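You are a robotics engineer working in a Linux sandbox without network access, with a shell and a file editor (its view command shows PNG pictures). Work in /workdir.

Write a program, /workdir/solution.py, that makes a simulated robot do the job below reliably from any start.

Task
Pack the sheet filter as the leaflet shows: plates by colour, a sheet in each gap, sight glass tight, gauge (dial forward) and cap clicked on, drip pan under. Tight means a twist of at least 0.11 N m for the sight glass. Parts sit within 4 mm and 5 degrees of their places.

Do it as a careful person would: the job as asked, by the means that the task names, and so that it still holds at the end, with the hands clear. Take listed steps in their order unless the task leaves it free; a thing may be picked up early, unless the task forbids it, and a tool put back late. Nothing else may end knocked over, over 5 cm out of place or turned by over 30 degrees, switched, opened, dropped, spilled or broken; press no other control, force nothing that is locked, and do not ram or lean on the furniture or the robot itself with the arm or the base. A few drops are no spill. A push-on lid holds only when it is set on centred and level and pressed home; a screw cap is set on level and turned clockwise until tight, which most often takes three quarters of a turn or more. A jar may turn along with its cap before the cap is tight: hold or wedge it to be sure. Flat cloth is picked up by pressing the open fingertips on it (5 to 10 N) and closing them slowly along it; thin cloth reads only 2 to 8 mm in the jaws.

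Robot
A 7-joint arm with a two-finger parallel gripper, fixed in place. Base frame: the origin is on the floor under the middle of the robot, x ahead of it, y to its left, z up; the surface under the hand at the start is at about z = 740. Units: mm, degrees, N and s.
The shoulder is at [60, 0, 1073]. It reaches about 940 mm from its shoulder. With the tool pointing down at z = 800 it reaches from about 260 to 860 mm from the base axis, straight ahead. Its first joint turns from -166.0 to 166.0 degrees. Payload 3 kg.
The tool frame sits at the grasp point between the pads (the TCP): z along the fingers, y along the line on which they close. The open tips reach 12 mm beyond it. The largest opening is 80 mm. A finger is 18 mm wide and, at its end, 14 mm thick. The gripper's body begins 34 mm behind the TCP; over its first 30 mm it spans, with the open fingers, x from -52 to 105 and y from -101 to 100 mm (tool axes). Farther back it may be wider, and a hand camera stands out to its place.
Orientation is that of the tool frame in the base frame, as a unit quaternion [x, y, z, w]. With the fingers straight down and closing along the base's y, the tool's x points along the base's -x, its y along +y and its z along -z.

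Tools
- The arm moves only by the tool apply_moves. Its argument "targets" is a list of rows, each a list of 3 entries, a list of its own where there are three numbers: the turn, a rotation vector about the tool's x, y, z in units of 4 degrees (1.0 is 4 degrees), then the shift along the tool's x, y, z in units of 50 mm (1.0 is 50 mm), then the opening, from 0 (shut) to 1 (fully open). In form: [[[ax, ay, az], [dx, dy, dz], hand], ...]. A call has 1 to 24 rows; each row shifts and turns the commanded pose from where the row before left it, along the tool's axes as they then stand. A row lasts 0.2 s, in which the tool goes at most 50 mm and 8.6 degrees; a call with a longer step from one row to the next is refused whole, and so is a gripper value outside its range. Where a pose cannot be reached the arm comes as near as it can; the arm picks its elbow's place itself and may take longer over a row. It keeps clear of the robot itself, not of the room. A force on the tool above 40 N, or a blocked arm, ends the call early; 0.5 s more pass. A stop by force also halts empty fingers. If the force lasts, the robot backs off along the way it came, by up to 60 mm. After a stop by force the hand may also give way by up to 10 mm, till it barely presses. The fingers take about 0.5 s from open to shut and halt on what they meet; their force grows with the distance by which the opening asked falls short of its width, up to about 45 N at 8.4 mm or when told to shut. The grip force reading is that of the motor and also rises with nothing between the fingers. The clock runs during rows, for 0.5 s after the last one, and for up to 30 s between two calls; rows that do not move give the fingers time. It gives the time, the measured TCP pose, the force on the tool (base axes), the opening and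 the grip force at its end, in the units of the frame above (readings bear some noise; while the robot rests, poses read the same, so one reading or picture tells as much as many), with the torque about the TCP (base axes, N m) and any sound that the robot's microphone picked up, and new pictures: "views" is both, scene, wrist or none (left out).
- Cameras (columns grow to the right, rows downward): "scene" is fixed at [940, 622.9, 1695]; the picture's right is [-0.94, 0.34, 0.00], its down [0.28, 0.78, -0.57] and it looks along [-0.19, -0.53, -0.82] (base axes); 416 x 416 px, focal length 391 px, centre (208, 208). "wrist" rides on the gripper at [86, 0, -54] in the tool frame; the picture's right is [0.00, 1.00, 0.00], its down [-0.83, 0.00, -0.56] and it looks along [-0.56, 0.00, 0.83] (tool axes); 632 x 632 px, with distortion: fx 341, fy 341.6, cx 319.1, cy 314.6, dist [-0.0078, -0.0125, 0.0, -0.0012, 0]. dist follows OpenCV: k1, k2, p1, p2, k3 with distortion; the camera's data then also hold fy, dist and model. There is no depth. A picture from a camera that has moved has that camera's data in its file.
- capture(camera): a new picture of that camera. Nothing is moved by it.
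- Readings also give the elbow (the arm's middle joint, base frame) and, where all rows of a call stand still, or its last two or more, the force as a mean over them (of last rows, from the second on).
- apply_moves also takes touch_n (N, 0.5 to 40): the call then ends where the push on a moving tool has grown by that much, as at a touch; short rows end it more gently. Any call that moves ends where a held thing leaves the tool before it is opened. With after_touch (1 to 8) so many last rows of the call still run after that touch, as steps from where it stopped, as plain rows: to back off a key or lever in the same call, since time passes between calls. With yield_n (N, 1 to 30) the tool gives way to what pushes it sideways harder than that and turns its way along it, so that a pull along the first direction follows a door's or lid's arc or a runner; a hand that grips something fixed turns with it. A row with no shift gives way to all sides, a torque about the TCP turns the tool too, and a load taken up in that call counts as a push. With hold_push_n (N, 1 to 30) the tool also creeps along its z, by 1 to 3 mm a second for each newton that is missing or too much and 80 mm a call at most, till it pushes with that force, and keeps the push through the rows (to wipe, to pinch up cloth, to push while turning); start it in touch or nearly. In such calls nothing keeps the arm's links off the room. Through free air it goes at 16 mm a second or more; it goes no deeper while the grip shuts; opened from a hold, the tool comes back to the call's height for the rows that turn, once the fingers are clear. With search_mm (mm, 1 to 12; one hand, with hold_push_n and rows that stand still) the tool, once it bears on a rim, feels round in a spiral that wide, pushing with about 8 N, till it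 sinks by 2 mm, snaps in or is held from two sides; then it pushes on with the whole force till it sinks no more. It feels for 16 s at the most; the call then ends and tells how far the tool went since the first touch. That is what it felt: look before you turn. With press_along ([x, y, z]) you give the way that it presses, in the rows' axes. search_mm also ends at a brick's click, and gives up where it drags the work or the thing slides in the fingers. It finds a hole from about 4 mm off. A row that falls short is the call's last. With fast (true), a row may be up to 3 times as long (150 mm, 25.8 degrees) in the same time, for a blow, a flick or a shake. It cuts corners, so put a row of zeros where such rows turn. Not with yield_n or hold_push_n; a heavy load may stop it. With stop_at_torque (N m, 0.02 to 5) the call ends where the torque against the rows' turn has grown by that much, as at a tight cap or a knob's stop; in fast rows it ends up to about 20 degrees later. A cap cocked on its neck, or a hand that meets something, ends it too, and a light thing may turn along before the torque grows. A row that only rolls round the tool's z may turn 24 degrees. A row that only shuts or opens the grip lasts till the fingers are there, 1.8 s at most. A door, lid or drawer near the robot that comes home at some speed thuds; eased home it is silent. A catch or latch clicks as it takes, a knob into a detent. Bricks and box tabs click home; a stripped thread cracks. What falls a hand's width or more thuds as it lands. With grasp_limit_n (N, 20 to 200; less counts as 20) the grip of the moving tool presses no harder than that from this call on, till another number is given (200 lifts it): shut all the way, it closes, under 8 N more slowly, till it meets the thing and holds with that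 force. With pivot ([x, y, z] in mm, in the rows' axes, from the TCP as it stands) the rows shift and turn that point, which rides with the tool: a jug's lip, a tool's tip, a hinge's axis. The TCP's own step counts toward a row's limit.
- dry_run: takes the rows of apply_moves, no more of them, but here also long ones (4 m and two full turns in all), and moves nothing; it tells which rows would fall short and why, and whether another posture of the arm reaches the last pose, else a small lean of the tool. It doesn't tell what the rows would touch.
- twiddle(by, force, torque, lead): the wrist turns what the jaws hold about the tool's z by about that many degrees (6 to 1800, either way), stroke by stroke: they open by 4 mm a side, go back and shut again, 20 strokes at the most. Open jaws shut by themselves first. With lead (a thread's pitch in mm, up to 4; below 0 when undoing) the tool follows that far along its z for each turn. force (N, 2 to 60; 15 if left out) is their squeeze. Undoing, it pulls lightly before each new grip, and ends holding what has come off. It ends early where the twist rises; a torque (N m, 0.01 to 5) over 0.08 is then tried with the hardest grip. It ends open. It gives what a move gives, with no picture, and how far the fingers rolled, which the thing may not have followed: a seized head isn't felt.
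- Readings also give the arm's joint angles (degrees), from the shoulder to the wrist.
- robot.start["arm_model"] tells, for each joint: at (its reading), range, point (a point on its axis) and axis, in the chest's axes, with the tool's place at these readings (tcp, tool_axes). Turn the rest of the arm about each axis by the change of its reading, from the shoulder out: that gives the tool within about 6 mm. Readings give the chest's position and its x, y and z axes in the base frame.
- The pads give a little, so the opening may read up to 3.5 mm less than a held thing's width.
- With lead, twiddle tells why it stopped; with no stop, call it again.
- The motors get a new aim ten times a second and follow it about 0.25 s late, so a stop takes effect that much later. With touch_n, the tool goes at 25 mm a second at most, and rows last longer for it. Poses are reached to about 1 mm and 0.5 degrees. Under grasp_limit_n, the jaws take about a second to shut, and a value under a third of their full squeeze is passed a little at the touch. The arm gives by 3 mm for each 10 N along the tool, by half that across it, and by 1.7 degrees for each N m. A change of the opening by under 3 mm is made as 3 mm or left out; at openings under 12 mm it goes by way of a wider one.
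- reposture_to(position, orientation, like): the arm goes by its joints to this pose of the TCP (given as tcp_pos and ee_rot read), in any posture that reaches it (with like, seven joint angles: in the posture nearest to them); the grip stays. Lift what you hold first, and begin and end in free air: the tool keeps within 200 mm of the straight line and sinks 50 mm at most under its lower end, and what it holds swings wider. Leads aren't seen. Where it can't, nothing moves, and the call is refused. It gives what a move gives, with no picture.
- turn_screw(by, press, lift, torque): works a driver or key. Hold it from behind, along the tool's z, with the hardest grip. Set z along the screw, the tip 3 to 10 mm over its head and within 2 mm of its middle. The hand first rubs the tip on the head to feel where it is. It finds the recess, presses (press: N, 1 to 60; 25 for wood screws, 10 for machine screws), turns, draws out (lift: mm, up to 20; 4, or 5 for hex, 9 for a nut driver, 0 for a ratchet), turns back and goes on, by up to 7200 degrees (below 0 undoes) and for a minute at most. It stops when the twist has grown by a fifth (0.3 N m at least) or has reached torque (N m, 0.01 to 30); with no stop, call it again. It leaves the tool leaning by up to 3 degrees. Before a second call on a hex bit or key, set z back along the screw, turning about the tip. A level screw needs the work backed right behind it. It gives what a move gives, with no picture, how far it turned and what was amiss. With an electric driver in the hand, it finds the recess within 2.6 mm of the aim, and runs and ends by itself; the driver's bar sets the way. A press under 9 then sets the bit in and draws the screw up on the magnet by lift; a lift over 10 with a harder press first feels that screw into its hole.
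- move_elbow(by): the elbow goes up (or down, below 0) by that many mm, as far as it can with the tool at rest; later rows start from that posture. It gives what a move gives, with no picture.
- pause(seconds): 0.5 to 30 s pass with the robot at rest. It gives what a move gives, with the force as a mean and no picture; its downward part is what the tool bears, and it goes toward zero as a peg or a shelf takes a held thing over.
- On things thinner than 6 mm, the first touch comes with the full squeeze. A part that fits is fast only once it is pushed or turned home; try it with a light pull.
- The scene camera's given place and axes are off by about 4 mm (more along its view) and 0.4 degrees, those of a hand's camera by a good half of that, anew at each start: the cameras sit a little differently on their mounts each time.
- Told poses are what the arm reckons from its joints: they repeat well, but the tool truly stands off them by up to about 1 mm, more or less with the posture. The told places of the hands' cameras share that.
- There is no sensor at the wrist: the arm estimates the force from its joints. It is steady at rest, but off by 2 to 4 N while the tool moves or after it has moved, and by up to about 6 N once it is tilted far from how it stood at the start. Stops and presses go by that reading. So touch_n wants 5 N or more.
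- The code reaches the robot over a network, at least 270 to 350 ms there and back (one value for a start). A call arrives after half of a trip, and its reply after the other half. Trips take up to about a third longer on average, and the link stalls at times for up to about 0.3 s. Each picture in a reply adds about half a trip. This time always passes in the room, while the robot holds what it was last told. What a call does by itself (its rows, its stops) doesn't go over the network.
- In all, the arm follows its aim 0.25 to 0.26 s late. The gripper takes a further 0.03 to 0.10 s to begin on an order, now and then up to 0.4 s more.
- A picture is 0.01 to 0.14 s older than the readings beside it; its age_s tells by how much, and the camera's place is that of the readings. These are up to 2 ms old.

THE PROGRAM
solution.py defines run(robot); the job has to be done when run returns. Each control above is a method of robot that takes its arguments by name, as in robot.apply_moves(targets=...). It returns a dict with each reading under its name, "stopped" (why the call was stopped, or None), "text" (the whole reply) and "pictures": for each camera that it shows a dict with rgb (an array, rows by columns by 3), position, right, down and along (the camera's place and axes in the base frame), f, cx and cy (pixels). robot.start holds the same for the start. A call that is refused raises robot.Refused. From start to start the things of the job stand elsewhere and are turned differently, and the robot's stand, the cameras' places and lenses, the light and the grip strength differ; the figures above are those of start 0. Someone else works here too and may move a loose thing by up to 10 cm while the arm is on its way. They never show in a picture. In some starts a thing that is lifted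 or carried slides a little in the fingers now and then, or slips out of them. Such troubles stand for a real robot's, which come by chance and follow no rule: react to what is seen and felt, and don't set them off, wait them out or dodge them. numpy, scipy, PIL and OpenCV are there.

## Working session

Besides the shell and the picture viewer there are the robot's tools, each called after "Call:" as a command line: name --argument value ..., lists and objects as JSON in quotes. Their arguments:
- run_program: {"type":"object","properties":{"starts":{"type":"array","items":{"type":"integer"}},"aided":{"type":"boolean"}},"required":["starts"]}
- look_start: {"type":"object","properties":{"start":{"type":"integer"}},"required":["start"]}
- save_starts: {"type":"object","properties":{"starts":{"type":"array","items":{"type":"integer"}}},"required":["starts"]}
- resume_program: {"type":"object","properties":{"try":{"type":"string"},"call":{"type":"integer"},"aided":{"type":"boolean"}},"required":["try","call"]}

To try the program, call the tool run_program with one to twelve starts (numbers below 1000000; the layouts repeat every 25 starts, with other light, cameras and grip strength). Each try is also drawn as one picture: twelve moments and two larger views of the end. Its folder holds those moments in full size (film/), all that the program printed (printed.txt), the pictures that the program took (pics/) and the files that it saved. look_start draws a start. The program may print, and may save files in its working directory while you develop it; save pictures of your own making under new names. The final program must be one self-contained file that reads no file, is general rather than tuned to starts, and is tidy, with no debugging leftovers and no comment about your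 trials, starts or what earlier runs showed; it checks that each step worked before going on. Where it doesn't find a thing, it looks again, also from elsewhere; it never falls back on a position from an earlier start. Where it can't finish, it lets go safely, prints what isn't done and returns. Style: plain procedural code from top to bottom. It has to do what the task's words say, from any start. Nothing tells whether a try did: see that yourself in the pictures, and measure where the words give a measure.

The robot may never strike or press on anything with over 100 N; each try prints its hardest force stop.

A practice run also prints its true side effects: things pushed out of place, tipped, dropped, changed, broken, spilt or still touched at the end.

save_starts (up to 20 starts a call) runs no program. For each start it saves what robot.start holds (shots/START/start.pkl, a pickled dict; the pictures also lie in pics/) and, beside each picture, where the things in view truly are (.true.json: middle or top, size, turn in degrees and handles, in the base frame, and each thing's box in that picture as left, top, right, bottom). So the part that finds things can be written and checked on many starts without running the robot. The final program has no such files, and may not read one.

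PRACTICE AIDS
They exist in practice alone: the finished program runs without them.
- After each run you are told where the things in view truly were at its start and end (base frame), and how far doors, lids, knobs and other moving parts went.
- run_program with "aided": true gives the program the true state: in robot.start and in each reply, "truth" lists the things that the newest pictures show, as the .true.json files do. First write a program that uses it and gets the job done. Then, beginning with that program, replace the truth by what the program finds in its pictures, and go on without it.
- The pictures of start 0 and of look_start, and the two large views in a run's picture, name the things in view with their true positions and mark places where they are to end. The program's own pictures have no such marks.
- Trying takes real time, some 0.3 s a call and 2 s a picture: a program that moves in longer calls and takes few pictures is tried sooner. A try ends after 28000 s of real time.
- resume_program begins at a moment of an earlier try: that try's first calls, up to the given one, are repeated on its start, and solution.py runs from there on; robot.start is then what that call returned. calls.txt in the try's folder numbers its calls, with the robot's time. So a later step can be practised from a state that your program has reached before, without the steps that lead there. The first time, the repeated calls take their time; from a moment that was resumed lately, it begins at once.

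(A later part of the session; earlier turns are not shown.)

Call:
run_program --starts '[1039,1036,1047,1044,1025,1032,1027,1033,1048,1043,1034,1026]'

```text
start 1039: the program ran to its end; ended at 972 s after 416 calls; force stops 0; side effects: none; picture: runs/037_start1039/film.png
truly, at the start (base frame, mm): inlet plate middle [223.0, -420.0, 813.0], turned 30.0 degrees; outlet plate middle [309.0, -370.0, 813.0], turned 30.0 degrees; inlet plate middle [266.0, -395.0, 813.0], turned 30.0 degrees; outlet plate middle [353.0, -345.0, 813.0], turned 30.0 degrees; filter sheet middle [430.0, -619.0, 810.0], turned 46.0 degrees; filter sheet middle [456.0, -592.0, 810.0], turned 46.0 degrees; filter sheet middle [482.0, -564.0, 810.0], turned 46.0 degrees; filter sheet middle [509.0, -537.0, 810.0], turned 46.0 degrees; filter sheet middle [535.0, -509.0, 810.0], turned 46.0 degrees; drip pan middle [756.0, -258.0, 755.0], turned 10.0 degrees; pressure gauge middle [946.0, -122.0, 759.0], turned -128.0 degrees; sight glass middle [890.0, -96.0, 787.0], turned 44.0 degrees; vent cap middle [845.0, -32.0, 757.0], turned 74.0 degrees; leaflet middle [602.0, 71.0, 873.0], turned 51.0 degrees
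truly, at the end (base frame, mm): inlet plate middle [521.0, -313.0, 843.0], turned 45.0 degrees; outlet plate middle [539.0, -295.0, 843.0], turned 45.0 degrees; inlet plate middle [557.0, -276.0, 843.0], turned 45.0 degrees; outlet plate middle [575.0, -258.0, 843.0], turned 45.0 degrees; filter sheet middle [584.0, -249.0, 840.0], turned 45.0 degrees; filter sheet middle [566.0, -267.0, 840.0], turned 45.0 degrees; filter sheet middle [548.0, -286.0, 840.0], turned 45.0 degrees; filter sheet middle [529.0, -304.0, 840.0], turned 45.0 degrees; filter sheet middle [511.0, -323.0, 840.0], turned 45.0 degrees; drip pan middle [562.0, -299.0, 755.0], turned 45.0 degrees; pressure gauge middle [466.0, -366.0, 895.0], turned 45.0 degrees; sight glass middle [629.0, -206.0, 891.0], turned -34.0 degrees; vent cap middle [629.0, -206.0, 928.0], turned 24.0 degrees; leaflet middle [602.0, 71.0, 873.0], turned 51.0 degrees
The filter is packed.
1158

start 1036: the program ran to its end; ended at 411 s after 169 calls; force stops 0; side effects: none; picture: runs/037_start1036/film.png
truly, at the start (base frame, mm): inlet plate middle [342.0, -487.0, 813.0], turned 74.0 degrees; outlet plate middle [370.0, -391.0, 813.0], turned 74.0 degrees; inlet plate middle [356.0, -439.0, 813.0], turned 74.0 degrees; outlet plate middle [384.0, -343.0, 813.0], turned 74.0 degrees; filter sheet middle [523.0, -641.0, 810.0], turned 61.0 degrees; filter sheet middle [541.0, -608.0, 810.0], turned 61.0 degrees; filter sheet middle [560.0, -575.0, 810.0], turned 61.0 degrees; filter sheet middle [578.0, -542.0, 810.0], turned 61.0 degrees; filter sheet middle [597.0, -508.0, 810.0], turned 61.0 degrees; drip pan middle [866.0, -295.0, 755.0], turned 40.0 degrees; pressure gauge middle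 [899.0, -193.0, 756.0], turned 15.0 degrees; sight glass middle [900.0, -103.0, 787.0], turned 26.0 degrees; vent cap middle [860.0, -58.0, 757.0], turned -53.0 degrees; leaflet middle [590.0, -93.0, 873.0], turned 46.0 degrees; plate holder middle [363.0, -415.0, 753.0], turned 74.0 degrees
truly, at the end (base frame, mm): inlet plate middle [334.0, -547.0, 763.0], turned -106.0 degrees; outlet plate middle [370.0, -391.0, 813.0], turned 74.0 degrees; inlet plate middle [356.0, -439.0, 813.0], turned 74.0 degrees; outlet plate middle [384.0, -343.0, 813.0], turned 74.0 degrees; filter sheet middle [523.0, -641.0, 810.0], turned 61.0 degrees; filter sheet middle [541.0, -608.0, 810.0], turned 61.0 degrees; filter sheet middle [560.0, -575.0, 810.0], turned 61.0 degrees; filter sheet middle [578.0, -542.0, 810.0], turned 61.0 degrees; filter sheet middle [597.0, -508.0, 810.0], turned 61.0 degrees; drip pan middle [866.0, -295.0, 755.0], turned 40.0 degrees; pressure gauge middle [899.0, -193.0, 756.0], turned 15.0 degrees; sight glass middle [900.0, -103.0, 787.0], turned 26.0 degrees; vent cap middle [860.0, -58.0, 757.0], turned -53.0 degrees; leaflet middle [590.0, -93.0, 873.0], turned 46.0 degrees
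Stopped: there is no way to hold the first red plate. Not done: first red plate, second red plate, first blue plate, second blue plate, sheet 1, sheet 2, sheet 3, sheet 4, sheet 5, gauge, sight glass, cap, drip pan.
628

start 1047: the program ran to its end; ended at 1050 s after 511 calls; force stops 0; side effects: none; picture: runs/037_start1047/film.png
truly, at the start (base frame, mm): inlet plate middle [256.0, -552.0, 813.0], turned 43.0 degrees; outlet plate middle [329.0, -483.0, 813.0], turned 43.0 degrees; inlet plate middle [292.0, -517.0, 813.0], turned 43.0 degrees; outlet plate middle [365.0, -449.0, 813.0], turned 43.0 degrees; filter sheet middle [312.0, -700.0, 810.0], turned 35.0 degrees; filter sheet middle [343.0, -678.0, 810.0], turned 35.0 degrees; filter sheet middle [374.0, -656.0, 810.0], turned 35.0 degrees; filter sheet middle [405.0, -634.0, 810.0], turned 35.0 degrees; filter sheet middle [436.0, -612.0, 810.0], turned 35.0 degrees; drip pan middle [743.0, -368.0, 755.0], turned 35.0 degrees; pressure gauge middle [874.0, -196.0, 790.0], turned 44.0 degrees; sight glass middle [816.0, -157.0, 764.0], turned 30.0 degrees; vent cap middle [771.0, -91.0, 757.0], turned 44.0 degrees; leaflet middle [545.0, -104.0, 873.0], turned 44.0 degrees; plate holder middle [311.0, -500.0, 753.0], turned 43.0 degrees
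truly, at the end (base frame, mm): inlet plate middle [521.0, -454.0, 843.0], turned 45.0 degrees; outlet plate middle [537.0, -436.0, 843.0], turned 45.0 degrees; inlet plate middle [557.0, -418.0, 843.0], turned 45.0 degrees; outlet plate middle [575.0, -400.0, 843.0], turned 45.0 degrees; filter sheet middle [511.0, -465.0, 840.0], turned 45.0 degrees; filter sheet middle [530.0, -446.0, 840.0], turned 45.0 degrees; filter sheet middle [547.0, -428.0, 840.0], turned 45.0 degrees; filter sheet middle [566.0, -410.0, 840.0], turned 45.0 degrees; filter sheet middle [584.0, -391.0, 840.0], turned 45.0 degrees; drip pan middle [563.0, -444.0, 755.0], turned 45.0 degrees; pressure gauge middle [466.0, -507.0, 895.0], turned 45.0 degrees; sight glass middle [629.0, -347.0, 891.0], turned -162.0 degrees; vent cap middle [629.0, -347.0, 928.0], turned 26.0 degrees; leaflet middle [545.0, -104.0, 873.0], turned 44.0 degrees
The filter is packed.
1149

start 1044: the program ran to its end; ended at 1059 s after 468 calls; force stops 0; side effects: none; picture: runs/037_start1044/film.png
truly, at the start (base frame, mm): inlet plate middle [499.0, -110.0, 813.0], turned 96.0 degrees; outlet plate middle [488.0, -11.0, 813.0], turned 96.0 degrees; inlet plate middle [493.0, -60.0, 813.0], turned 96.0 degrees; outlet plate middle [482.0, 39.0, 813.0], turned 96.0 degrees; filter sheet middle [641.0, -249.0, 810.0], turned 56.0 degrees; filter sheet middle [662.0, -218.0, 810.0], turned 56.0 degrees; filter sheet middle [683.0, -186.0, 810.0], turned 56.0 degrees; filter sheet middle [704.0, -155.0, 810.0], turned 56.0 degrees; filter sheet middle [726.0, -123.0, 810.0], turned 56.0 degrees; drip pan middle [754.0, 329.0, 755.0], turned 88.0 degrees; pressure gauge middle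 [622.0, 409.0, 764.0], turned -148.0 degrees; sight glass middle [720.0, 517.0, 787.0], turned 63.0 degrees; vent cap middle [658.0, 549.0, 757.0], turned 63.0 degrees; plate holder middle [491.0, -35.0, 753.0], turned 96.0 degrees; sheet holder middle [683.0, -186.0, 757.0], turned 56.0 degrees
truly, at the end (base frame, mm): inlet plate middle [690.0, 97.0, 843.0], turned 90.0 degrees; outlet plate middle [689.0, 121.0, 843.0], turned 90.0 degrees; inlet plate middle [690.0, 149.0, 843.0], turned 90.0 degrees; outlet plate middle [690.0, 174.0, 843.0], turned 90.0 degrees; filter sheet middle [691.0, 187.0, 840.0], turned 90.0 degrees; filter sheet middle [690.0, 161.0, 840.0], turned 90.0 degrees; filter sheet middle [690.0, 135.0, 840.0], turned 90.0 degrees; filter sheet middle [689.0, 110.0, 840.0], turned 90.0 degrees; filter sheet middle [690.0, 83.0, 840.0], turned 90.0 degrees; drip pan middle [709.0, 135.0, 755.0], turned 90.0 degrees; pressure gauge middle [688.0, 21.0, 895.0], turned 90.0 degrees; sight glass middle [690.0, 249.0, 891.0], turned 98.0 degrees; vent cap middle [690.0, 249.0, 928.0], turned 125.0 degrees; plate holder middle [491.0, -36.0, 753.0], turned 96.0 degrees; sheet holder middle [683.0, -186.0, 757.0], turned 56.0 degrees
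The filter is packed.
1151

start 1025: the program ran to its end; ended at 1054 s after 478 calls; force stops 0; side effects: none; picture: runs/037_start1025/film.png
truly, at the start (base frame, mm): inlet plate middle [532.0, -252.0, 813.0], turned 98.0 degrees; outlet plate middle [518.0, -153.0, 813.0], turned 98.0 degrees; inlet plate middle [525.0, -203.0, 813.0], turned 98.0 degrees; outlet plate middle [510.0, -104.0, 813.0], turned 98.0 degrees; filter sheet middle [809.0, -257.0, 810.0], turned 77.0 degrees; filter sheet middle [818.0, -220.0, 810.0], turned 77.0 degrees; filter sheet middle [826.0, -183.0, 810.0], turned 77.0 degrees; filter sheet middle [834.0, -146.0, 810.0], turned 77.0 degrees; filter sheet middle [842.0, -109.0, 810.0], turned 77.0 degrees; drip pan middle [791.0, 313.0, 755.0], turned 76.0 degrees; pressure gauge middle [838.0, 453.0, 790.0], turned 76.0 degrees; sight glass middle [775.0, 454.0, 763.0], turned 151.0 degrees; vent cap middle [695.0, 489.0, 757.0], turned 76.0 degrees; leaflet middle [450.0, 321.0, 873.0], turned 92.0 degrees
truly, at the end (base frame, mm): inlet plate middle [689.0, 47.0, 843.0], turned 90.0 degrees; outlet plate middle [689.0, 72.0, 843.0], turned 90.0 degrees; inlet plate middle [689.0, 99.0, 843.0], turned 90.0 degrees; outlet plate middle [689.0, 123.0, 843.0], turned 90.0 degrees; filter sheet middle [690.0, 137.0, 840.0], turned 90.0 degrees; filter sheet middle [690.0, 112.0, 840.0], turned 90.0 degrees; filter sheet middle [690.0, 85.0, 840.0], turned 90.0 degrees; filter sheet middle [690.0, 59.0, 840.0], turned 90.0 degrees; filter sheet middle [689.0, 33.0, 840.0], turned 90.0 degrees; drip pan middle [708.0, 85.0, 755.0], turned 90.0 degrees; pressure gauge middle [688.0, -29.0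, 895.0], turned 90.0 degrees; sight glass middle [690.0, 199.0, 891.0], turned -139.0 degrees; vent cap middle [690.0, 199.0, 928.0], turned -149.0 degrees; leaflet middle [450.0, 321.0, 873.0], turned 92.0 degrees
The filter is packed.
1126

start 1032: the program ran to its end; ended at 913 s after 416 calls; force stops 0; side effects: none; picture: runs/037_start1032/film.png
truly, at the start (base frame, mm): inlet plate middle [296.0, -417.0, 813.0], turned 65.0 degrees; outlet plate middle [338.0, -326.0, 813.0], turned 65.0 degrees; inlet plate middle [317.0, -371.0, 813.0], turned 65.0 degrees; outlet plate middle [359.0, -280.0, 813.0], turned 65.0 degrees; filter sheet middle [474.0, -573.0, 810.0], turned 61.0 degrees; filter sheet middle [493.0, -540.0, 810.0], turned 61.0 degrees; filter sheet middle [511.0, -507.0, 810.0], turned 61.0 degrees; filter sheet middle [530.0, -473.0, 810.0], turned 61.0 degrees; filter sheet middle [548.0, -440.0, 810.0], turned 61.0 degrees; drip pan middle [795.0, -160.0, 755.0], turned 54.0 degrees; pressure gauge middle [950.0, -143.0, 790.0], turned 32.0 degrees; sight glass middle [904.0, -98.0, 763.0], turned -148.0 degrees; vent cap middle [872.0, -19.0, 757.0], turned 32.0 degrees; leaflet middle [532.0, 17.0, 873.0], turned 51.0 degrees; plate holder middle [327.0, -348.0, 753.0], turned 65.0 degrees
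truly, at the end (base frame, mm): inlet plate middle [556.0, -278.0, 843.0], turned 45.0 degrees; outlet plate middle [574.0, -260.0, 843.0], turned 45.0 degrees; inlet plate middle [593.0, -241.0, 843.0], turned 45.0 degrees; outlet plate middle [611.0, -223.0, 843.0], turned 45.0 degrees; filter sheet middle [546.0, -287.0, 840.0], turned 45.0 degrees; filter sheet middle [565.0, -268.0, 840.0], turned 45.0 degrees; filter sheet middle [582.0, -251.0, 840.0], turned 45.0 degrees; filter sheet middle [601.0, -232.0, 840.0], turned 45.0 degrees; filter sheet middle [620.0, -215.0, 840.0], turned 45.0 degrees; drip pan middle [597.0, -264.0, 755.0], turned 45.0 degrees; pressure gauge middle [501.0, -330.0, 895.0], turned 46.0 degrees; sight glass middle [664.0, -170.0, 891.0], turned -44.0 degrees; vent cap middle [664.0, -170.0, 928.0], turned -150.0 degrees; leaflet middle [532.0, 17.0, 873.0], turned 51.0 degrees; plate holder middle [327.0, -348.0, 753.0], turned 65.0 degrees
The filter is packed.
1130

start 1027: the program ran to its end; ended at 1001 s after 424 calls; force stops 0; side effects: none; picture: runs/037_start1027/film.png
truly, at the start (base frame, mm): inlet plate middle [793.0, 357.0, 813.0], turned -90.0 degrees; outlet plate middle [793.0, 257.0, 813.0], turned -90.0 degrees; inlet plate middle [793.0, 307.0, 813.0], turned -90.0 degrees; outlet plate middle [794.0, 207.0, 813.0], turned -90.0 degrees; filter sheet middle [496.0, 280.0, 810.0], turned -98.0 degrees; filter sheet middle [491.0, 242.0, 810.0], turned -98.0 degrees; filter sheet middle [486.0, 204.0, 810.0], turned -98.0 degrees; filter sheet middle [481.0, 167.0, 810.0], turned -98.0 degrees; filter sheet middle [476.0, 129.0, 810.0], turned -98.0 degrees; drip pan middle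 [636.0, -99.0, 755.0], turned -95.0 degrees; pressure gauge middle [607.0, -214.0, 790.0], turned -108.0 degrees; sight glass middle [701.0, -240.0, 764.0], turned -13.0 degrees; vent cap middle [747.0, -261.0, 757.0], turned -108.0 degrees; oak stave middle [618.0, -431.0, 800.0], turned -90.0 degrees
truly, at the end (base frame, mm): inlet plate middle [660.0, 104.0, 843.0], turned -90.0 degrees; outlet plate middle [661.0, 79.0, 843.0], turned -90.0 degrees; inlet plate middle [661.0, 52.0, 843.0], turned -90.0 degrees; outlet plate middle [661.0, 26.0, 843.0], turned -90.0 degrees; filter sheet middle [660.0, 118.0, 840.0], turned -90.0 degrees; filter sheet middle [660.0, 91.0, 840.0], turned -90.0 degrees; filter sheet middle [661.0, 66.0, 840.0], turned -90.0 degrees; filter sheet middle [660.0, 40.0, 840.0], turned -90.0 degrees; filter sheet middle [661.0, 14.0, 840.0], turned -90.0 degrees; drip pan middle [639.0, 65.0, 755.0], turned -90.0 degrees; pressure gauge middle [662.0, 179.0, 895.0], turned -90.0 degrees; sight glass middle [660.0, -49.0, 891.0], turned -11.0 degrees; vent cap middle [660.0, -49.0, 928.0], turned -73.0 degrees
The filter is packed.
1206

start 1033: the program ran to its end; ended at 895 s after 403 calls; force stops 0; side effects: none; picture: runs/037_start1033/film.png
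truly, at the start (base frame, mm): inlet plate middle [513.0, -180.0, 813.0], turned 81.0 degrees; outlet plate middle [528.0, -81.0, 813.0], turned 81.0 degrees; inlet plate middle [520.0, -131.0, 813.0], turned 81.0 degrees; outlet plate middle [536.0, -32.0, 813.0], turned 81.0 degrees; filter sheet middle [861.0, -78.0, 810.0], turned 90.0 degrees; filter sheet middle [861.0, -40.0, 810.0], turned 90.0 degrees; filter sheet middle [861.0, -2.0, 810.0], turned 90.0 degrees; filter sheet middle [861.0, 36.0, 810.0], turned 90.0 degrees; filter sheet middle [861.0, 74.0, 810.0], turned 90.0 degrees; drip pan middle [730.0, 328.0, 755.0], turned 121.0 degrees; pressure gauge middle [794.0, 482.0, 790.0], turned 79.0 degrees; sight glass middle [702.0, 502.0, 764.0], turned 120.0 degrees; vent cap middle [650.0, 510.0, 757.0], turned 79.0 degrees; leaflet middle [401.0, 402.0, 873.0], turned 89.0 degrees
truly, at the end (base frame, mm): inlet plate middle [639.0, 97.0, 843.0], turned 90.0 degrees; outlet plate middle [641.0, 123.0, 843.0], turned 90.0 degrees; inlet plate middle [639.0, 147.0, 843.0], turned 90.0 degrees; outlet plate middle [640.0, 174.0, 843.0], turned 90.0 degrees; filter sheet middle [640.0, 187.0, 840.0], turned 90.0 degrees; filter sheet middle [640.0, 161.0, 840.0], turned 90.0 degrees; filter sheet middle [639.0, 135.0, 840.0], turned 90.0 degrees; filter sheet middle [641.0, 110.0, 840.0], turned 90.0 degrees; filter sheet middle [639.0, 83.0, 840.0], turned 90.0 degrees; drip pan middle [658.0, 136.0, 755.0], turned 90.0 degrees; pressure gauge middle [638.0, 21.0, 895.0], turned 90.0 degrees; sight glass middle [640.0, 249.0, 891.0], turned -130.0 degrees; vent cap middle [640.0, 249.0, 928.0], turned 108.0 degrees; leaflet middle [401.0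, 402.0, 873.0], turned 89.0 degrees
The filter is packed.
1070

start 1048: the program ran to its end; ended at 834 s after 363 calls; force stops 0; side effects: none; picture: runs/037_start1048/film.png
truly, at the start (base frame, mm): inlet plate middle [848.0, 201.0, 813.0], turned -102.0 degrees; outlet plate middle [827.0, 103.0, 813.0], turned -102.0 degrees; inlet plate middle [838.0, 152.0, 813.0], turned -102.0 degrees; outlet plate middle [816.0, 55.0, 813.0], turned -102.0 degrees; filter sheet middle [559.0, 152.0, 810.0], turned -72.0 degrees; filter sheet middle [571.0, 116.0, 810.0], turned -72.0 degrees; filter sheet middle [583.0, 80.0, 810.0], turned -72.0 degrees; filter sheet middle [595.0, 44.0, 810.0], turned -72.0 degrees; filter sheet middle [607.0, 8.0, 810.0], turned -72.0 degrees; drip pan middle [545.0, -319.0, 755.0], turned -75.0 degrees; pressure gauge middle [544.0, -449.0, 756.0], turned 83.0 degrees; sight glass middle [615.0, -481.0, 787.0], turned -81.0 degrees; vent cap middle [684.0, -469.0, 757.0], turned -81.0 degrees; sheet holder middle [583.0, 80.0, 757.0], turned -72.0 degrees
truly, at the end (base frame, mm): inlet plate middle [659.0, -95.0, 843.0], turned -90.0 degrees; outlet plate middle [660.0, -122.0, 843.0], turned -90.0 degrees; inlet plate middle [659.0, -149.0, 843.0], turned -90.0 degrees; outlet plate middle [660.0, -174.0, 843.0], turned -90.0 degrees; filter sheet middle [660.0, -188.0, 840.0], turned -90.0 degrees; filter sheet middle [661.0, -162.0, 840.0], turned -90.0 degrees; filter sheet middle [660.0, -135.0, 840.0], turned -90.0 degrees; filter sheet middle [660.0, -110.0, 840.0], turned -90.0 degrees; filter sheet middle [659.0, -82.0, 840.0], turned -90.0 degrees; drip pan middle [639.0, -135.0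, 755.0], turned -90.0 degrees; pressure gauge middle [662.0, -21.0, 895.0], turned -90.0 degrees; sight glass middle [660.0, -249.0, 891.0], turned 133.0 degrees; vent cap middle [660.0, -249.0, 928.0], turned -47.0 degrees
The filter is packed.
1084

start 1043: the program ran to its end; ended at 837 s after 357 calls; force stops 0; side effects: none; picture: runs/037_start1043/film.png
truly, at the start (base frame, mm): inlet plate middle [115.0, -517.0, 813.0], turned 41.0 degrees; outlet plate middle [190.0, -452.0, 813.0], turned 41.0 degrees; inlet plate middle [152.0, -484.0, 813.0], turned 41.0 degrees; outlet plate middle [228.0, -419.0, 813.0], turned 41.0 degrees; filter sheet middle [381.0, -603.0, 810.0], turned 25.0 degrees; filter sheet middle [415.0, -588.0, 810.0], turned 25.0 degrees; filter sheet middle [450.0, -572.0, 810.0], turned 25.0 degrees; filter sheet middle [484.0, -556.0, 810.0], turned 25.0 degrees; filter sheet middle [519.0, -540.0, 810.0], turned 25.0 degrees; drip pan middle [628.0, -243.0, 755.0], turned 73.0 degrees; pressure gauge middle [775.0, -116.0, 759.0], turned -95.0 degrees; sight glass middle [722.0, -104.0, 787.0], turned 59.0 degrees; vent cap middle [643.0, -62.0, 757.0], turned -173.0 degrees; leaflet middle [406.0, -109.0, 873.0], turned 45.0 degrees; plate holder middle [171.0, -468.0, 753.0], turned 41.0 degrees; sheet holder middle [450.0, -572.0, 757.0], turned 25.0 degrees
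truly, at the end (base frame, mm): inlet plate middle [450.0, -384.0, 843.0], turned 45.0 degrees; outlet plate middle [468.0, -366.0, 843.0], turned 45.0 degrees; inlet plate middle [487.0, -348.0, 843.0], turned 45.0 degrees; outlet plate middle [505.0, -329.0, 843.0], turned 45.0 degrees; filter sheet middle [440.0, -394.0, 840.0], turned 45.0 degrees; filter sheet middle [458.0, -375.0, 840.0], turned 45.0 degrees; filter sheet middle [476.0, -356.0, 840.0], turned 45.0 degrees; filter sheet middle [496.0, -338.0, 840.0], turned 45.0 degrees; filter sheet middle [514.0, -321.0, 840.0], turned 45.0 degrees; drip pan middle [490.0, -371.0, 755.0], turned 46.0 degrees; pressure gauge middle [395.0, -436.0, 895.0], turned 45.0 degrees; sight glass middle [558.0, -276.0, 891.0], turned -167.0 degrees; vent cap middle [558.0, -276.0, 928.0], turned 146.0 degrees; leaflet middle [406.0, -109.0, 873.0], turned 45.0 degrees; plate holder middle [171.0, -468.0, 753.0], turned 41.0 degrees
The filter is packed.
918

start 1034: the program ran to its end; ended at 126 s after 46 calls; force stops 0; side effects: none; picture: runs/037_start1034/film.png
truly, at the start (base frame, mm): inlet plate middle [733.0, 412.0, 813.0], turned -69.0 degrees; outlet plate middle [769.0, 319.0, 813.0], turned -69.0 degrees; inlet plate middle [751.0, 366.0, 813.0], turned -69.0 degrees; outlet plate middle [787.0, 272.0, 813.0], turned -69.0 degrees; filter sheet middle [501.0, 315.0, 810.0], turned -83.0 degrees; filter sheet middle [506.0, 277.0, 810.0], turned -83.0 degrees; filter sheet middle [510.0, 239.0, 810.0], turned -83.0 degrees; filter sheet middle [515.0, 202.0, 810.0], turned -83.0 degrees; filter sheet middle [519.0, 164.0, 810.0], turned -83.0 degrees; drip pan middle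 [619.0, -124.0, 755.0], turned 73.0 degrees; pressure gauge middle [594.0, -254.0, 752.0], turned -17.0 degrees; sight glass middle [713.0, -286.0, 776.0], turned -79.0 degrees; vent cap middle [736.0, -282.0, 757.0], turned -79.0 degrees
truly, at the end (base frame, mm): inlet plate middle [733.0, 412.0, 813.0], turned -69.0 degrees; outlet plate middle [769.0, 319.0, 813.0], turned -69.0 degrees; inlet plate middle [751.0, 366.0, 813.0], turned -69.0 degrees; outlet plate middle [787.0, 272.0, 813.0], turned -69.0 degrees; filter sheet middle [501.0, 315.0, 810.0], turned -83.0 degrees; filter sheet middle [506.0, 277.0, 810.0], turned -83.0 degrees; filter sheet middle [510.0, 239.0, 810.0], turned -83.0 degrees; filter sheet middle [515.0, 202.0, 810.0], turned -83.0 degrees; filter sheet middle [519.0, 164.0, 810.0], turned -83.0 degrees; drip pan middle [619.0, -124.0, 755.0], turned 73.0 degrees; pressure gauge middle [594.0, -254.0, 752.0], turned -17.0 degrees; sight glass middle [713.0, -286.0, 776.0], turned -79.0 degrees; vent cap middle [736.0, -282.0, 757.0], turned -79.0 degrees
Stopped: the filter is not to be seen. Not done: first red plate, second red plate, first blue plate, second blue plate, sheet 1, sheet 2, sheet 3, sheet 4, sheet 5, gauge, sight glass, cap, drip pan.
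291

start 1026: the program ran to its end; ended at 1178 s after 537 calls; force stops 0; side effects: none; picture: runs/037_start1026/film.png
truly, at the start (base frame, mm): inlet plate middle [545.0, -409.0, 813.0], turned 118.0 degrees; outlet plate middle [499.0, -321.0, 813.0], turned 118.0 degrees; inlet plate middle [522.0, -365.0, 813.0], turned 118.0 degrees; outlet plate middle [475.0, -277.0, 813.0], turned 118.0 degrees; filter sheet middle [784.0, -365.0, 810.0], turned 120.0 degrees; filter sheet middle [765.0, -332.0, 810.0], turned 120.0 degrees; filter sheet middle [746.0, -299.0, 810.0], turned 120.0 degrees; filter sheet middle [727.0, -266.0, 810.0], turned 120.0 degrees; filter sheet middle [709.0, -233.0, 810.0], turned 120.0 degrees; drip pan middle [745.0, 156.0, 755.0], turned 112.0 degrees; pressure gauge middle [750.0, 375.0, 751.0], turned 69.0 degrees; sight glass middle [699.0, 324.0, 787.0], turned 74.0 degrees; vent cap middle [640.0, 360.0, 757.0], turned 171.0 degrees; leaflet middle [426.0, 101.0, 873.0], turned 94.0 degrees
truly, at the end (base frame, mm): inlet plate middle [641.0, -105.0, 843.0], turned 90.0 degrees; outlet plate middle [640.0, -80.0, 843.0], turned 90.0 degrees; inlet plate middle [641.0, -52.0, 843.0], turned 90.0 degrees; outlet plate middle [640.0, -26.0, 843.0], turned 90.0 degrees; filter sheet middle [640.0, -118.0, 840.0], turned 90.0 degrees; filter sheet middle [641.0, -93.0, 840.0], turned 90.0 degrees; filter sheet middle [640.0, -65.0, 840.0], turned 90.0 degrees; filter sheet middle [640.0, -39.0, 840.0], turned 90.0 degrees; filter sheet middle [640.0, -13.0, 840.0], turned 90.0 degrees; drip pan middle [659.0, -65.0, 755.0], turned 90.0 degrees; pressure gauge middle [638.0, -179.0, 895.0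], turned 87.0 degrees; sight glass middle [640.0, 49.0, 891.0], turned 30.0 degrees; vent cap middle [640.0, 49.0, 928.0], turned -116.0 degrees; leaflet middle [426.0, 101.0, 873.0], turned 94.0 degrees
The filter is packed.
1227
```

```bash
cd /workdir; grep -v '^  \[' runs/037_start1034/log.txt | cut -c1-160; echo; grep -n -A45 '^plan first red' runs/037_start1036/log.txt | head -75 | cut -c1-170
```

```text
TROUBLE again: the filter is not to be seen

45:plan first red plate: direct 38 best 38 of 1 here 40 there 36
46-  [33] 127.8 apply n2  [807.2, -174.6, 933.2] F [0.9, 0.1, 1.6] w 30.0 0.0 q [-15, 47, 1, 69, 6, 62, -68] mean force: [0.82, 0.63, 0.93]
47-  [34] 131.3 repos n0  [342.5, -487.2, 918.5] F [-0.3, 0.6, -1.4] w 30.0 0.0 q [-58, 14, -2, 124, 1, 42, -44]
48-  [35] capture wrist
49-confirm1 first red plate moved [0.3 0. ] colour 0.93 0.87 [-287.  102.   10.] yaw 28.7 tilt 0.0
50-  [36] 133.9 apply n1  [341.6, -487.4, 898.3] F [-1.9, 0.8, 1.7] w 30.0 0.0 q [-58, 17, -2, 124, 1, 39, -44]
51-  [37] 136.0 apply n4 {'touch_n': 8} [341.5, -486.9, 867.8] F [-0.5, 0.0, 0.6] w 30.0 0.0 q [-58, 20, -2, 125, 1, 35, -45]
52-  [38] 137.5 apply n2  [341.7, -487.1, 868.3] F [-0.5, 0.1, 0.5] w 6.7 44.7 q [-58, 20, -2, 125, 1, 35, -45] mean force: [-0.46, 0.14, 0.46]
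53-took first red plate lean 0 drop 0 o30
54-  [39] 140.0 apply n8  [341.3, -487.0, 1007.4] F [-0.2, 1.5, -0.4] w 0.0 34.7 q [-57, 6, -3, 120, 0, 53, -44] stopped in row 8: the held thing left the tool; the comma
55-TROUBLE the first red plate slipped out of the fingers
56-  [40] 141.1 apply n1  [341.4, -487.1, 1007.3] F [-0.2, 1.7, 0.1] w 0.0 34.4 q [-57, 6, -3, 120, 0, 53, -44] mean force: [-0.21, 1.52, -0.03]
57-  [41] 142.6 apply n2  [341.4, -487.1, 1007.4] F [-0.1, 1.5, -0.1] w 11.8 0.0 q [-57, 6, -3, 120, 0, 53, -44] mean force: [-0.2, 1.55, -0.05]
58-  [42] 144.4 apply n4  [341.4, -486.7, 1057.5] F [-0.7, 0.3, -0.7] w 11.8 0.1 q [-56, 3, -4, 117, 0, 60, -44]
59-  [43] 146.1 apply n2  [341.4, -486.8, 1057.6] F [-0.5, 0.4, -0.7] w 79.9 0.1 q [-56, 3, -4, 116, 0, 60, -44] mean force: [-0.59, 0.11, -0.71]
60-  [44] 149.4 repos n0  [347.4, -462.1, 1134.8] F [-1.8, 0.0, 0.0] w 79.9 0.0 q [-53, -3, -5, 112, 0, 70, 47]
61-  [45] capture wrist
62-  [46] 153.5 repos n0  [316.5, -480.5, 1134.1] F [-0.3, 1.0, -2.0] w 79.9 0.2 q [-52, -3, -10, 112, -1, 71, -46]
63-  [47] capture wrist
64-confirm2 first red plate moved [6.2 2.5] colour 0.24 0.19 [-283.3  100.7  144.7] yaw 29.8 tilt 2.3
65-  [48] 156.4 repos n0  [346.5, -496.3, 1201.7] F [0.5, 0.7, -2.4] w 79.9 0.1 q [-57, 14, -4, 79, 1, 102, 0]
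66-  [49] capture wrist
67-first red plate 0.80 [-283.3   92.7   35.7] yaw 28.4 tilt 106.1
68-  [50] 164.4 repos n0  [341.3, -524.7, 940.2] F [-1.3, 0.9, 0.9] w 79.9 0.0 q [-63, 17, 1, 116, 0, 47, 47]
69-  [51] capture wrist
70-  [52] 168.4 repos n0  [309.6, -541.2, 940.1] F [-1.9, -0.7, 0.9] w 79.9 0.0 q [-66, 17, 1, 116, 0, 47, -46]
71-  [53] capture wrist
72-confirm2 first red plate moved [4.  0.6] colour 1.00 0.76 [-282.4   93.2   39.5] yaw 29.3 tilt 106.6
73-off 314.6 163.4
74:plan first red plate: direct inf best inf of 1 here 0 there 36
75-TROUBLE there is no way to hold the first red plate
76-  [54] 172.1 apply n4 {'touch_n': 15} [309.6, -541.0, 972.3] F [-1.6, 1.5, -0.2] w 79.9 0.1 q [-66, 14, 1, 115, 0, 51, -46]
77-  [55] 173.4 apply n2  [309.8, -541.0, 972.2] F [-1.8, 1.5, -0.5] w 79.9 0.1 q [-66, 14, 1, 115, 0, 51, -46] mean force: [-1.76, 1.54, -0.39]
78-  [56] 176.8 repos n0  [341.4, -523.3, 943.6] F [-0.3, 0.1, -1.5] w 79.9 0.1 q [-60, 17, -1, 116, 1, 47, 46]
79-  [57] capture wrist
80-  [58] 180.8 repos n0  [309.7, -540.1, 944.0] F [1.6, 2.9, 0.3] w 79.9 0.1 q [-64, 17, -1, 116, 0, 47, -47]
81-  [59] capture wrist
82-confirm2 first red plate moved [0.5 0.1] colour 0.97 0.76 [-282.4   93.4   40. ] yaw 29.4 tilt 106.7
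83-off 314.5 163.4
84:plan first red plate: direct inf best inf of 1 here 0 there 36
85-TROUBLE there is no way to hold the first red plate
86-  [60] 184.5 apply n4 {'touch_n': 15} [309.7, -539.7, 976.2] F [0.2, 0.0, 0.1] w 79.9 0.1 q [-64, 14, -1, 115, 0, 51, -47]
87-  [61] 185.8 apply n2  [309.7, -539.7, 975.9] F [0.2, 0.1, 0.1] w 79.9 0.0 q [-64, 14, -1, 115, 0, 51, -47] mean force: [0.1, 0.03, 0.03]
88-  [62] 189.2 repos n0  [341.7, -523.4, 944.1] F [-0.6, 0.5, 0.3] w 79.9 0.0 q [-60, 17, -1, 116, 1, 47, 46]
89-  [63] capture wrist
90-  [64] 193.4 repos n0  [309.7, -540.2, 944.1] F [-0.2, 1.3, 0.2] w 79.9 0.1 q [-64, 17, -1, 116, 0, 47, -47]
91-  [65] capture wrist
92-confirm2 first red plate moved [0.7 0.2] colour 0.98 0.73 [-282.4   93.2   39.3] yaw 29.3 tilt 106.5
93-off 314.6 163.3
94:plan first red plate: direct inf best inf of 1 here 0 there 36
95-TROUBLE there is no way to hold the first red plate
96-  [66] 197.2 apply n4 {'touch_n': 15} [309.8, -539.7, 976.2] F [0.4, 0.9, -0.1] w 79.9 0.1 q [-64, 14, -2, 115, 0, 51, -47]
97-  [67] 198.5 apply n2  [309.8, -539.8, 976.0] F [0.5, 0.6, 0.1] w 79.9 0.1 q [-64, 14, -2, 115, 0, 51, -47] mean force: [0.48, 0.74, -0.03]
98-  [68] 201.8 repos n0  [342.2, -523.8, 943.6] F [-0.6, 0.6, 2.3] w 79.9 0.0 q [-61, 17, 0, 116, 0, 47, 47]
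99-  [69] capture wrist
100-  [70] 205.8 repos n0  [310.0, -540.4, 943.4] F [-0.5, 0.5, 0.6] w 79.9 0.1 q [-64, 17, -1, 116, 0, 47, -47]
101-  [71] capture wrist
102-confirm2 first red plate moved [0.8 0.3] colour 0.97 0.77 [-282.5   93.4   40.1] yaw 29.3 tilt 106.8
103-off 314.6 163.4
104:plan first red plate: direct inf best inf of 1 here 0 there 36
105-TROUBLE there is no way to hold the first red plate
106-  [72] 209.4 apply n4 {'touch_n': 15} [309.5, -539.9, 975.6] F [-0.2, 0.2, -0.4] w 79.9 0.1 q [-64, 14, -1, 115, 0, 51, -47]
107-  [73] 210.7 apply n2  [309.6, -539.9, 975.4] F [-0.2, 0.1, -0.4] w 79.9 0.0 q [-64, 14, -1, 115, 0, 51, -47] mean force: [-0.27, 0.22, -0.51]
108-  [74] 214.2 repos n0  [341.1, -523.5, 944.0] F [0.4, 0.0, 1.4] w 79.9 0.1 q [-61, 16, -1, 116, 1, 47, 46]
109-  [75] capture wrist
110-  [76] 218.4 repos n0  [309.2, -539.8, 943.7] F [-0.1, 1.0, 0.5] w 79.9 0.0 q [-64, 17, -1, 116, 0, 47, -47]
111-  [77] capture wrist
112-confirm2 first red plate moved [0.2 0.1] colour 0.98 0.78 [-282.4   93.3   40. ] yaw 29.2 tilt 106.7
113-off 314.5 163.4
114:plan first red plate: direct inf best inf of 1 here 0 there 36
115-TROUBLE there is no way to hold the first red plate
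116-  [78] 222.2 apply n4 {'touch_n': 15} [309.7, -539.9, 976.2] F [-1.0, 0.4, 1.0] w 79.9 0.0 q [-64, 14, -2, 115, 0, 51, -47]
117-  [79] 223.6 apply n2  [309.7, -539.9, 976.0] F [-1.2, 0.4, 1.1] w 79.9 0.0 q [-64, 14, -2, 115, 0, 51, -47] mean force: [-1.2, 0.39, 1.2]
118-  [80] 226.9 repos n0  [341.4, -523.2, 943.7] F [0.9, 0.0, -0.2] w 79.9 0.0 q [-63, 16, 1, 116, 0, 47, 47]
119-  [81] capture wrist
```

```bash
cd /workdir; python3 dev/sm.py 037 700
```

```text
## 037_start1025 filter 0.38; filter 0.39; 2 sheet 5 mv7.1 col0.67 sh0.96; sheet 5 off 1.1 3.5; plan drip pan: direct inf best 166 of 42 here 92 there 19; drip pan off 327.3 135.0; 2 gauge mv4.1 col0.81 sh0.64; room: drag; 2 gauge mv4.8 col0.81 sh0.68; 2 sight glass mv3.4 col0.71 sh0.77; plan sight glass: direct inf best 231 of 109 here 5 there 1; hand sight glass 0.48 0.6 0.3 0.3 0 0.6 0.3; plan sight glass: direct inf best 128 of 55 here 11 there 1; hand sight glass 0.88 -1.1 -0.1 0.7 -0 -3.7 -0.1; 2 sight glass mv4.7 col0.64 sh0.67; stroke -177 to -154 grip [-501616] lean 0 o22; stroke -154 to -124 grip [-50 -1216] lean 0 o22; stroke -125 to -74 grip [-12 -8642] lean 15 o60; room: drag; stroke -76 to -55 
## 037_start1026 STOP second red  [55] 1stopped in row 6: the held thing left the tool; the commanded pose is now the measured one; TROUBLE the second red plate slipped out of the fingers; 2 second red plate mv4.5 col0.03 sh0.27; second red off 330.2 29.3; 2 sheet 1 mv6.3 col0.56 sh0.99; 2 sheet 3 mv5.0 col0.6 sh0.96; hand sheet 4 0.51 2.2 0.4 14.9 0 -16.1 0.3; sheet 4 set down left 125.1 over 125.7; hand sheet 4 0.39 -0.7 0.3 -0.5 0.2 1.3 0.1; sheet 4 set down left 121.5 over 122.2; hand sheet 4 0.42 0.8 0.2 0.5 0.1 -0.5 0.1; sheet 4 set down left 119.8 over 120.3; hand sheet 4 0.49 -1.6 0.3 12.2 -0 5.7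 0.3; sheet 4 set down left 85.8 over 84.3; hand sheet 4 0.85 -2.1 -0.9 2.1 -0.2 8.9 -0.5; sheet 4 set dow
## 037_start1027 2 sheet 1 mv6.4 col0.6 sh0.97; sheet 1 off 0.6 3.3; 2 sheet 3 mv3.3 col0.91 sh0.99; 2 sight glass mv4.9 col0.68 sh0.4; plan sight glass: direct inf best 201 of 109 here 15 there 1; plan sight glass: direct inf best 137 of 55 here 17 there 1; TROUBLE something is in the fingers' way to the cap; stroke -178 to -74 grip [0 -8119] lean 10 o36; stroke -74 to -23 grip [0 -8120] lean 20 o36
## 037_start1032 room: drag; hand gauge 0.51 -0.1 -0.5 0.3 -3.9 -0.1 1.5; 2 sight glass mv6.6 col0.49 sh0.32; plan sight glass: direct inf best 222 of 109 here 1 there 1; plan sight glass: direct inf best 125 of 55 here 16 there 1; hand sight glass 0.88 -3.9 0 2.6 -0 -4.2 -0; 2 sight glass mv4.4 col0.57 sh0.71; 2 drip pan mv50.2 col0.18 sh0.16; stroke -178 to -101 grip [-50 -3317] lean 4 o22; stroke -101 to -35 grip [0 -8119] lean 10 o36; stroke -37 to -20 grip [ 0 -102 25] lean 140 o0
## 037_start1033 cap 0.33; 2 sheet 1 mv3.8 col0.59 sh0.95; 2 sheet 2 mv3.5 col0.08 sh0.89; 2 sheet 5 mv3.1 col0.67 sh0.98; plan sight glass: direct inf best 211 of 109 here 6 there 1; 2 sight glass mv3.0 col0.6 sh0.3; plan sight glass: direct inf best 132 of 55 here 12 there 1; 2 cap mv18.3 col0.13 sh0.3; stroke -178 to -80 grip [-12 -8042] lean 15 o60; room: drag; stroke -80 to -20 grip [ 0 -100 29] lean 60 o0
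## 037_start1034 TROUBLE again: the filter is not to be seen
## 037_start1036 cap 0.35; STOP first red  [39] 1stopped in row 8: the held thing left the tool; the commanded pose is now the measured one; TROUBLE the first red plate slipped out of the fingers; 2 first red plate mv6.2 col0.24 sh0.19; 2 first red plate mv4.0 col1.0 sh0.76; first red off 314.6 163.4; TROUBLE there is no way to hold the first red plate; first red off 314.5 163.4; TROUBLE there is no way to hold the first red plate; first red off 314.6 163.3; TROUBLE there is no way to hold the first red plate; first red off 314.6 163.4; TROUBLE there is no way to hold the first red plate; first red off 314.5 163.4; TROUBLE there is no way to hold the first red plate; first red off 314.7 163.4; TROUBLE there 
## 037_start1039 gauge 0.30; cap 0.33; 2 sheet 1 mv4.4 col0.56 sh0.95; plan gauge: direct inf best 385 of 385 here 1 there 312;    refused reposture_to it found no way there; nothing moved;    refused reposture_to it found no way there; nothing moved; plan gauge: direct 153 best 153 of 193 here 181 there 312; 2 cap mv1.6 col0.51 sh0.28; hand drip pan 0.88 -0.7 0.2 7 0.1 0.2 -0; stroke -178 to -101 grip [-50 -3317] lean 4 o22; stroke -102 to -35 grip [0 -8119] lean 10 o36; stroke -35 to -20 grip [ 0 -102 25] lean 140 o0
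## 037_start1043 gauge 0.34; 2 sheet 3 mv4.4 col0.67 sh0.96; plan gauge: direct inf best 256 of 193 here 26 there 277; stroke -178 to -50 grip [-12 -8641] lean 4 o60; room: drag; stroke -51 to -20 grip [ 0 -102 25] lean 140 o0
## 037_start1044 2 sheet 1 mv4.7 col0.58 sh0.94; plan gauge: direct inf best 169 of 193 here 2 there 247; 2 gauge mv3.3 col0.87 sh0.77; plan sight glass: direct inf best 93 of 55 here 8 there 1; room: drag; stroke -179 to -152 grip [-501616] lean 0 o22; stroke -152 to -131 grip [-50-516] lean 0 o22; stroke -131 to -104 grip [-50 -3316] lean 0 o22; stroke -105 to -67 grip [-12 -8041] lean 8 o60; room: drag; stroke -68 to -53 grip [0 -8118] lean 0 o36; stroke -53 to -26 grip [ -7 -9918] lean 00 o0; stroke -27 to -20 grip [ -22 -100 29] lean 60 o30
## 037_start1047 2 sheet 1 mv3.2 col0.87 sh0.98; 2 sight glass mv2.4 col0.58 sh0.53; plan sight glass: direct inf best 262 of 109 here 6 there 1; hand sight glass 0.78 -1.6 -0.2 0.6 -0 8 0; 2 sight glass mv1.8 col0.49 sh0.37; plan sight glass: direct inf best 168 of 55 here 12 there 1; hand sight glass 0.88 -7.3 -0.1 5.8 -0 2.8 -0; STOP sight glass  [331] stopped in row 3: the held thing left the tool; the commanded pose is now the measured one; TROUBLE the sight glass slipped out of the fingers; 2 sight glass mv5.2 col0.49 sh0.26; stroke -179 to -158 grip [-253215] lean 0 o60; room: drag; 1 drip pan mv6.2 col0.68 sh0.86; stroke -163 to -142 grip [-251615] lean 0 o60; room: drag; 1 drip pan mv8.5 col0.62 sh0
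## 037_start1048 2 sheet 1 mv5.8 col0.6 sh0.95; hand sheet 3 0.89 3.2 -0.5 18.5 0 14.9 0; sheet 3 set down left 90.3 over 89.0; plan gauge: direct inf best 284 of 193 here 67 there 335; hand gauge 0.57 -0.1 -0.8 0.1 -0.1 0.3 4.4; hand drip pan 0.59 -0.7 -0.4 -0.1 0.1 5.5 -0.2; stroke -178 to -20 grip [0 -8121] lean 30 o36;    refused reposture_to it found no way there; nothing moved
```

```bash
cd /workdir; cat dev/slips.py | head -30; python3 dev/slips.py 2>&1 | tail -60 | cut -c1-200
```

```text
import re,glob,sys
for f in sorted(glob.glob('/workdir/runs/02[4-9]*/log.txt')+glob.glob('/workdir/runs/0[3-9]*/log.txt')):
    L=open(f).read().split('\n'); tr=[]; name=''
    for l in L:
        m=re.match(r'plan (.*?):',l)
        if m: name=m.group(1)
        m=re.match(r'\s+\[(\d+)\] ([\d.]+) (\w+) n(\d+).*? w ([\d.]+) ([\d.]+)',l)
        if m:
            w,g=float(m[5]),float(m[6])
            if g>12: tr.append((m[3][0],w))
            else: tr=[]
            if 'left the tool' in l: print(f[14:-8],name,'LEFT',m[1],tr)
        m=re.match(r'in hand (.*?) ([\d.]+) \[(.*?)\] \[(.*?)\]',l)
        if m and len(tr)<6:
            d=[float(x) for x in m[3].split()]; r=[float(x) for x in m[4].split()]
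            if max(map(abs,d))>2.5 and 'glass' not in m[1]: print(f[14:-8],m[1],m[2],d,r,' '.join(f'{a}{b}' for a,b in tr))
024_start0 sheet 1 0.95 [1.0, 0.3, 5.8] [-0.2, 10.6, 0.2] a3.0 a2.9 r2.9
024_start0 sheet 4 0.95 [1.3, 0.5, 6.7] [0.5, 10.9, -0.2] a3.0 a2.9 r2.9 r2.9
024_start14 drip pan 0.68 [-1.3, 0.1, 2.7] [0.0, 0.1, 0.1] a2.6 a2.8 r2.8 r2.8 r2.8
024_start2 sheet 4 0.95 [0.6, 0.0, 2.7] [0.0, 2.8, -0.0] a3.2 a3.2 r3.2 r3.2
025_start29 first blue plate LEFT 70 [('a', 6.8), ('a', 0.0)]
025_start29 sheet 1 0.94 [2.5, -0.0, 5.6] [0.3, 10.2, -0.4] a3.2 a3.1 r3.1
025_start29 drip pan 0.62 [-2.0, 0.3, 9.3] [0.0, -0.1, 0.1] a2.7 a2.7 r2.7 r2.7 r2.7
025_start30 sheet 2 LEFT 117 [('a', 3.2), ('a', 0.0)]
025_start30 sheet 2 0.92 [3.0, -0.0, 10.5] [-0.1, -11.3, 0.0] a3.2 a3.0 r3.0 r3.0
025_start30 sheet 2 0.75 [-0.0, 0.1, 2.7] [-0.0, -12.5, 0.0] a3.0 a3.0 r3.0 r3.0
025_start30 drip pan 0.78 [-2.4, -0.2, 5.0] [0.1, 0.4, -0.0] a2.8 a2.8 r2.8 r2.8 r2.8
025_start33 second red plate LEFT 54 [('a', 7.0), ('a', 0.0)]
025_start33 sheet 5 0.95 [-0.6, -0.2, 3.8] [-0.1, 7.4, -0.1] a3.4 a3.4 r3.2 r3.2
026_start40 sheet 3 0.95 [-0.4, 0.2, 2.7] [0.0, 2.7, 0.0] a3.1 a3.1 r3.1 r3.1
026_start40 drip pan 0.81 [-0.4, 0.2, 5.0] [0.1, 0.0, -0.1] a2.9 a2.9 r2.6 r2.6 r2.6
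027_start41 sheet 1 0.91 [0.6, 0.6, 4.9] [0.2, 9.5, 0.2] a3.1 a3.1 r3.1
027_start41 sheet 5 0.83 [-0.1, 0.4, 5.3] [0.1, 12.3, 0.2] a3.1 a3.1 r3.1 r3.1
027_start45 sheet 4 LEFT 164 [('a', 3.4), ('a', 2.8), ('r', 2.8), ('r', 0.0)]
027_start78 second blue plate LEFT 89 [('a', 6.9), ('a', 0.0)]
028_start39 gauge LEFT 283 [('a', 49.1), ('a', 0.0)]
028_start51 gauge 0.50 [2.6, -0.2, 2.0] [-0.3, -3.9, 0.3] a49.0 a49.0 r49.0 r49.0 r49.0
029_start36 drip pan LEFT 215 [('a', 2.7), ('a', 0.0)]
029_start36 drip pan LEFT 216 [('a', 2.7), ('a', 0.0), ('a', 0.0)]
031_start61 drip pan 0.77 [-2.1, -0.2, 3.4] [-0.1, -1.3, 0.1] a2.7 a2.7 r3.0 r3.0
031_start61 drip pan LEFT 237 [('a', 2.7), ('a', 0.0)]
031_start73 second red plate LEFT 56 [('a', 7.0), ('a', 7.0), ('r', 0.0)]
031_start87 sight glass LEFT 247 [('a', 31.5), ('a', 0.0)]
031_start87 drip pan LEFT 320 [('a', 2.7), ('a', 2.7), ('r', 2.7), ('r', 2.7), ('r', 0.0)]
032_start1020 sight glass LEFT 44 [('a', 31.1), ('a', 0.0)]
035_start1004 cap 0.55 [0.5, -0.0, 15.0] [0.0, -0.4, -0.0] a21.0 a21.0 r21.0 r21.0 r21.0
036_start1020 cap 0.44 [-0.2, 0.3, 12.4] [0.0, -4.3, 0.0] a21.3 a21.3 r21.3 r21.3 r21.3
036_start1020 cap LEFT 161 [('a', 17.8), ('a', 0.0)]
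037_start1026 second red plate LEFT 55 [('a', 6.8), ('a', 0.0)]
037_start1026 sheet 4 0.51 [2.2, 0.4, 14.9] [0.0, -16.1, 0.3] a3.6 a2.9 r3.2 r3.2
037_start1036 first red plate LEFT 39 [('a', 6.7), ('a', 0.0)]
037_start1039 drip pan 0.88 [-0.7, 0.2, 7.0] [0.1, 0.2, -0.0] a2.8 a2.8 r2.8 r2.8 r2.8
037_start1047 sight glass LEFT 331 [('a', 31.1), ('a', 0.0)]
037_start1048 sheet 3 0.89 [3.2, -0.5, 18.5] [0.0, 14.9, 0.0] a3.6 a3.4 r3.4 r3.4
```

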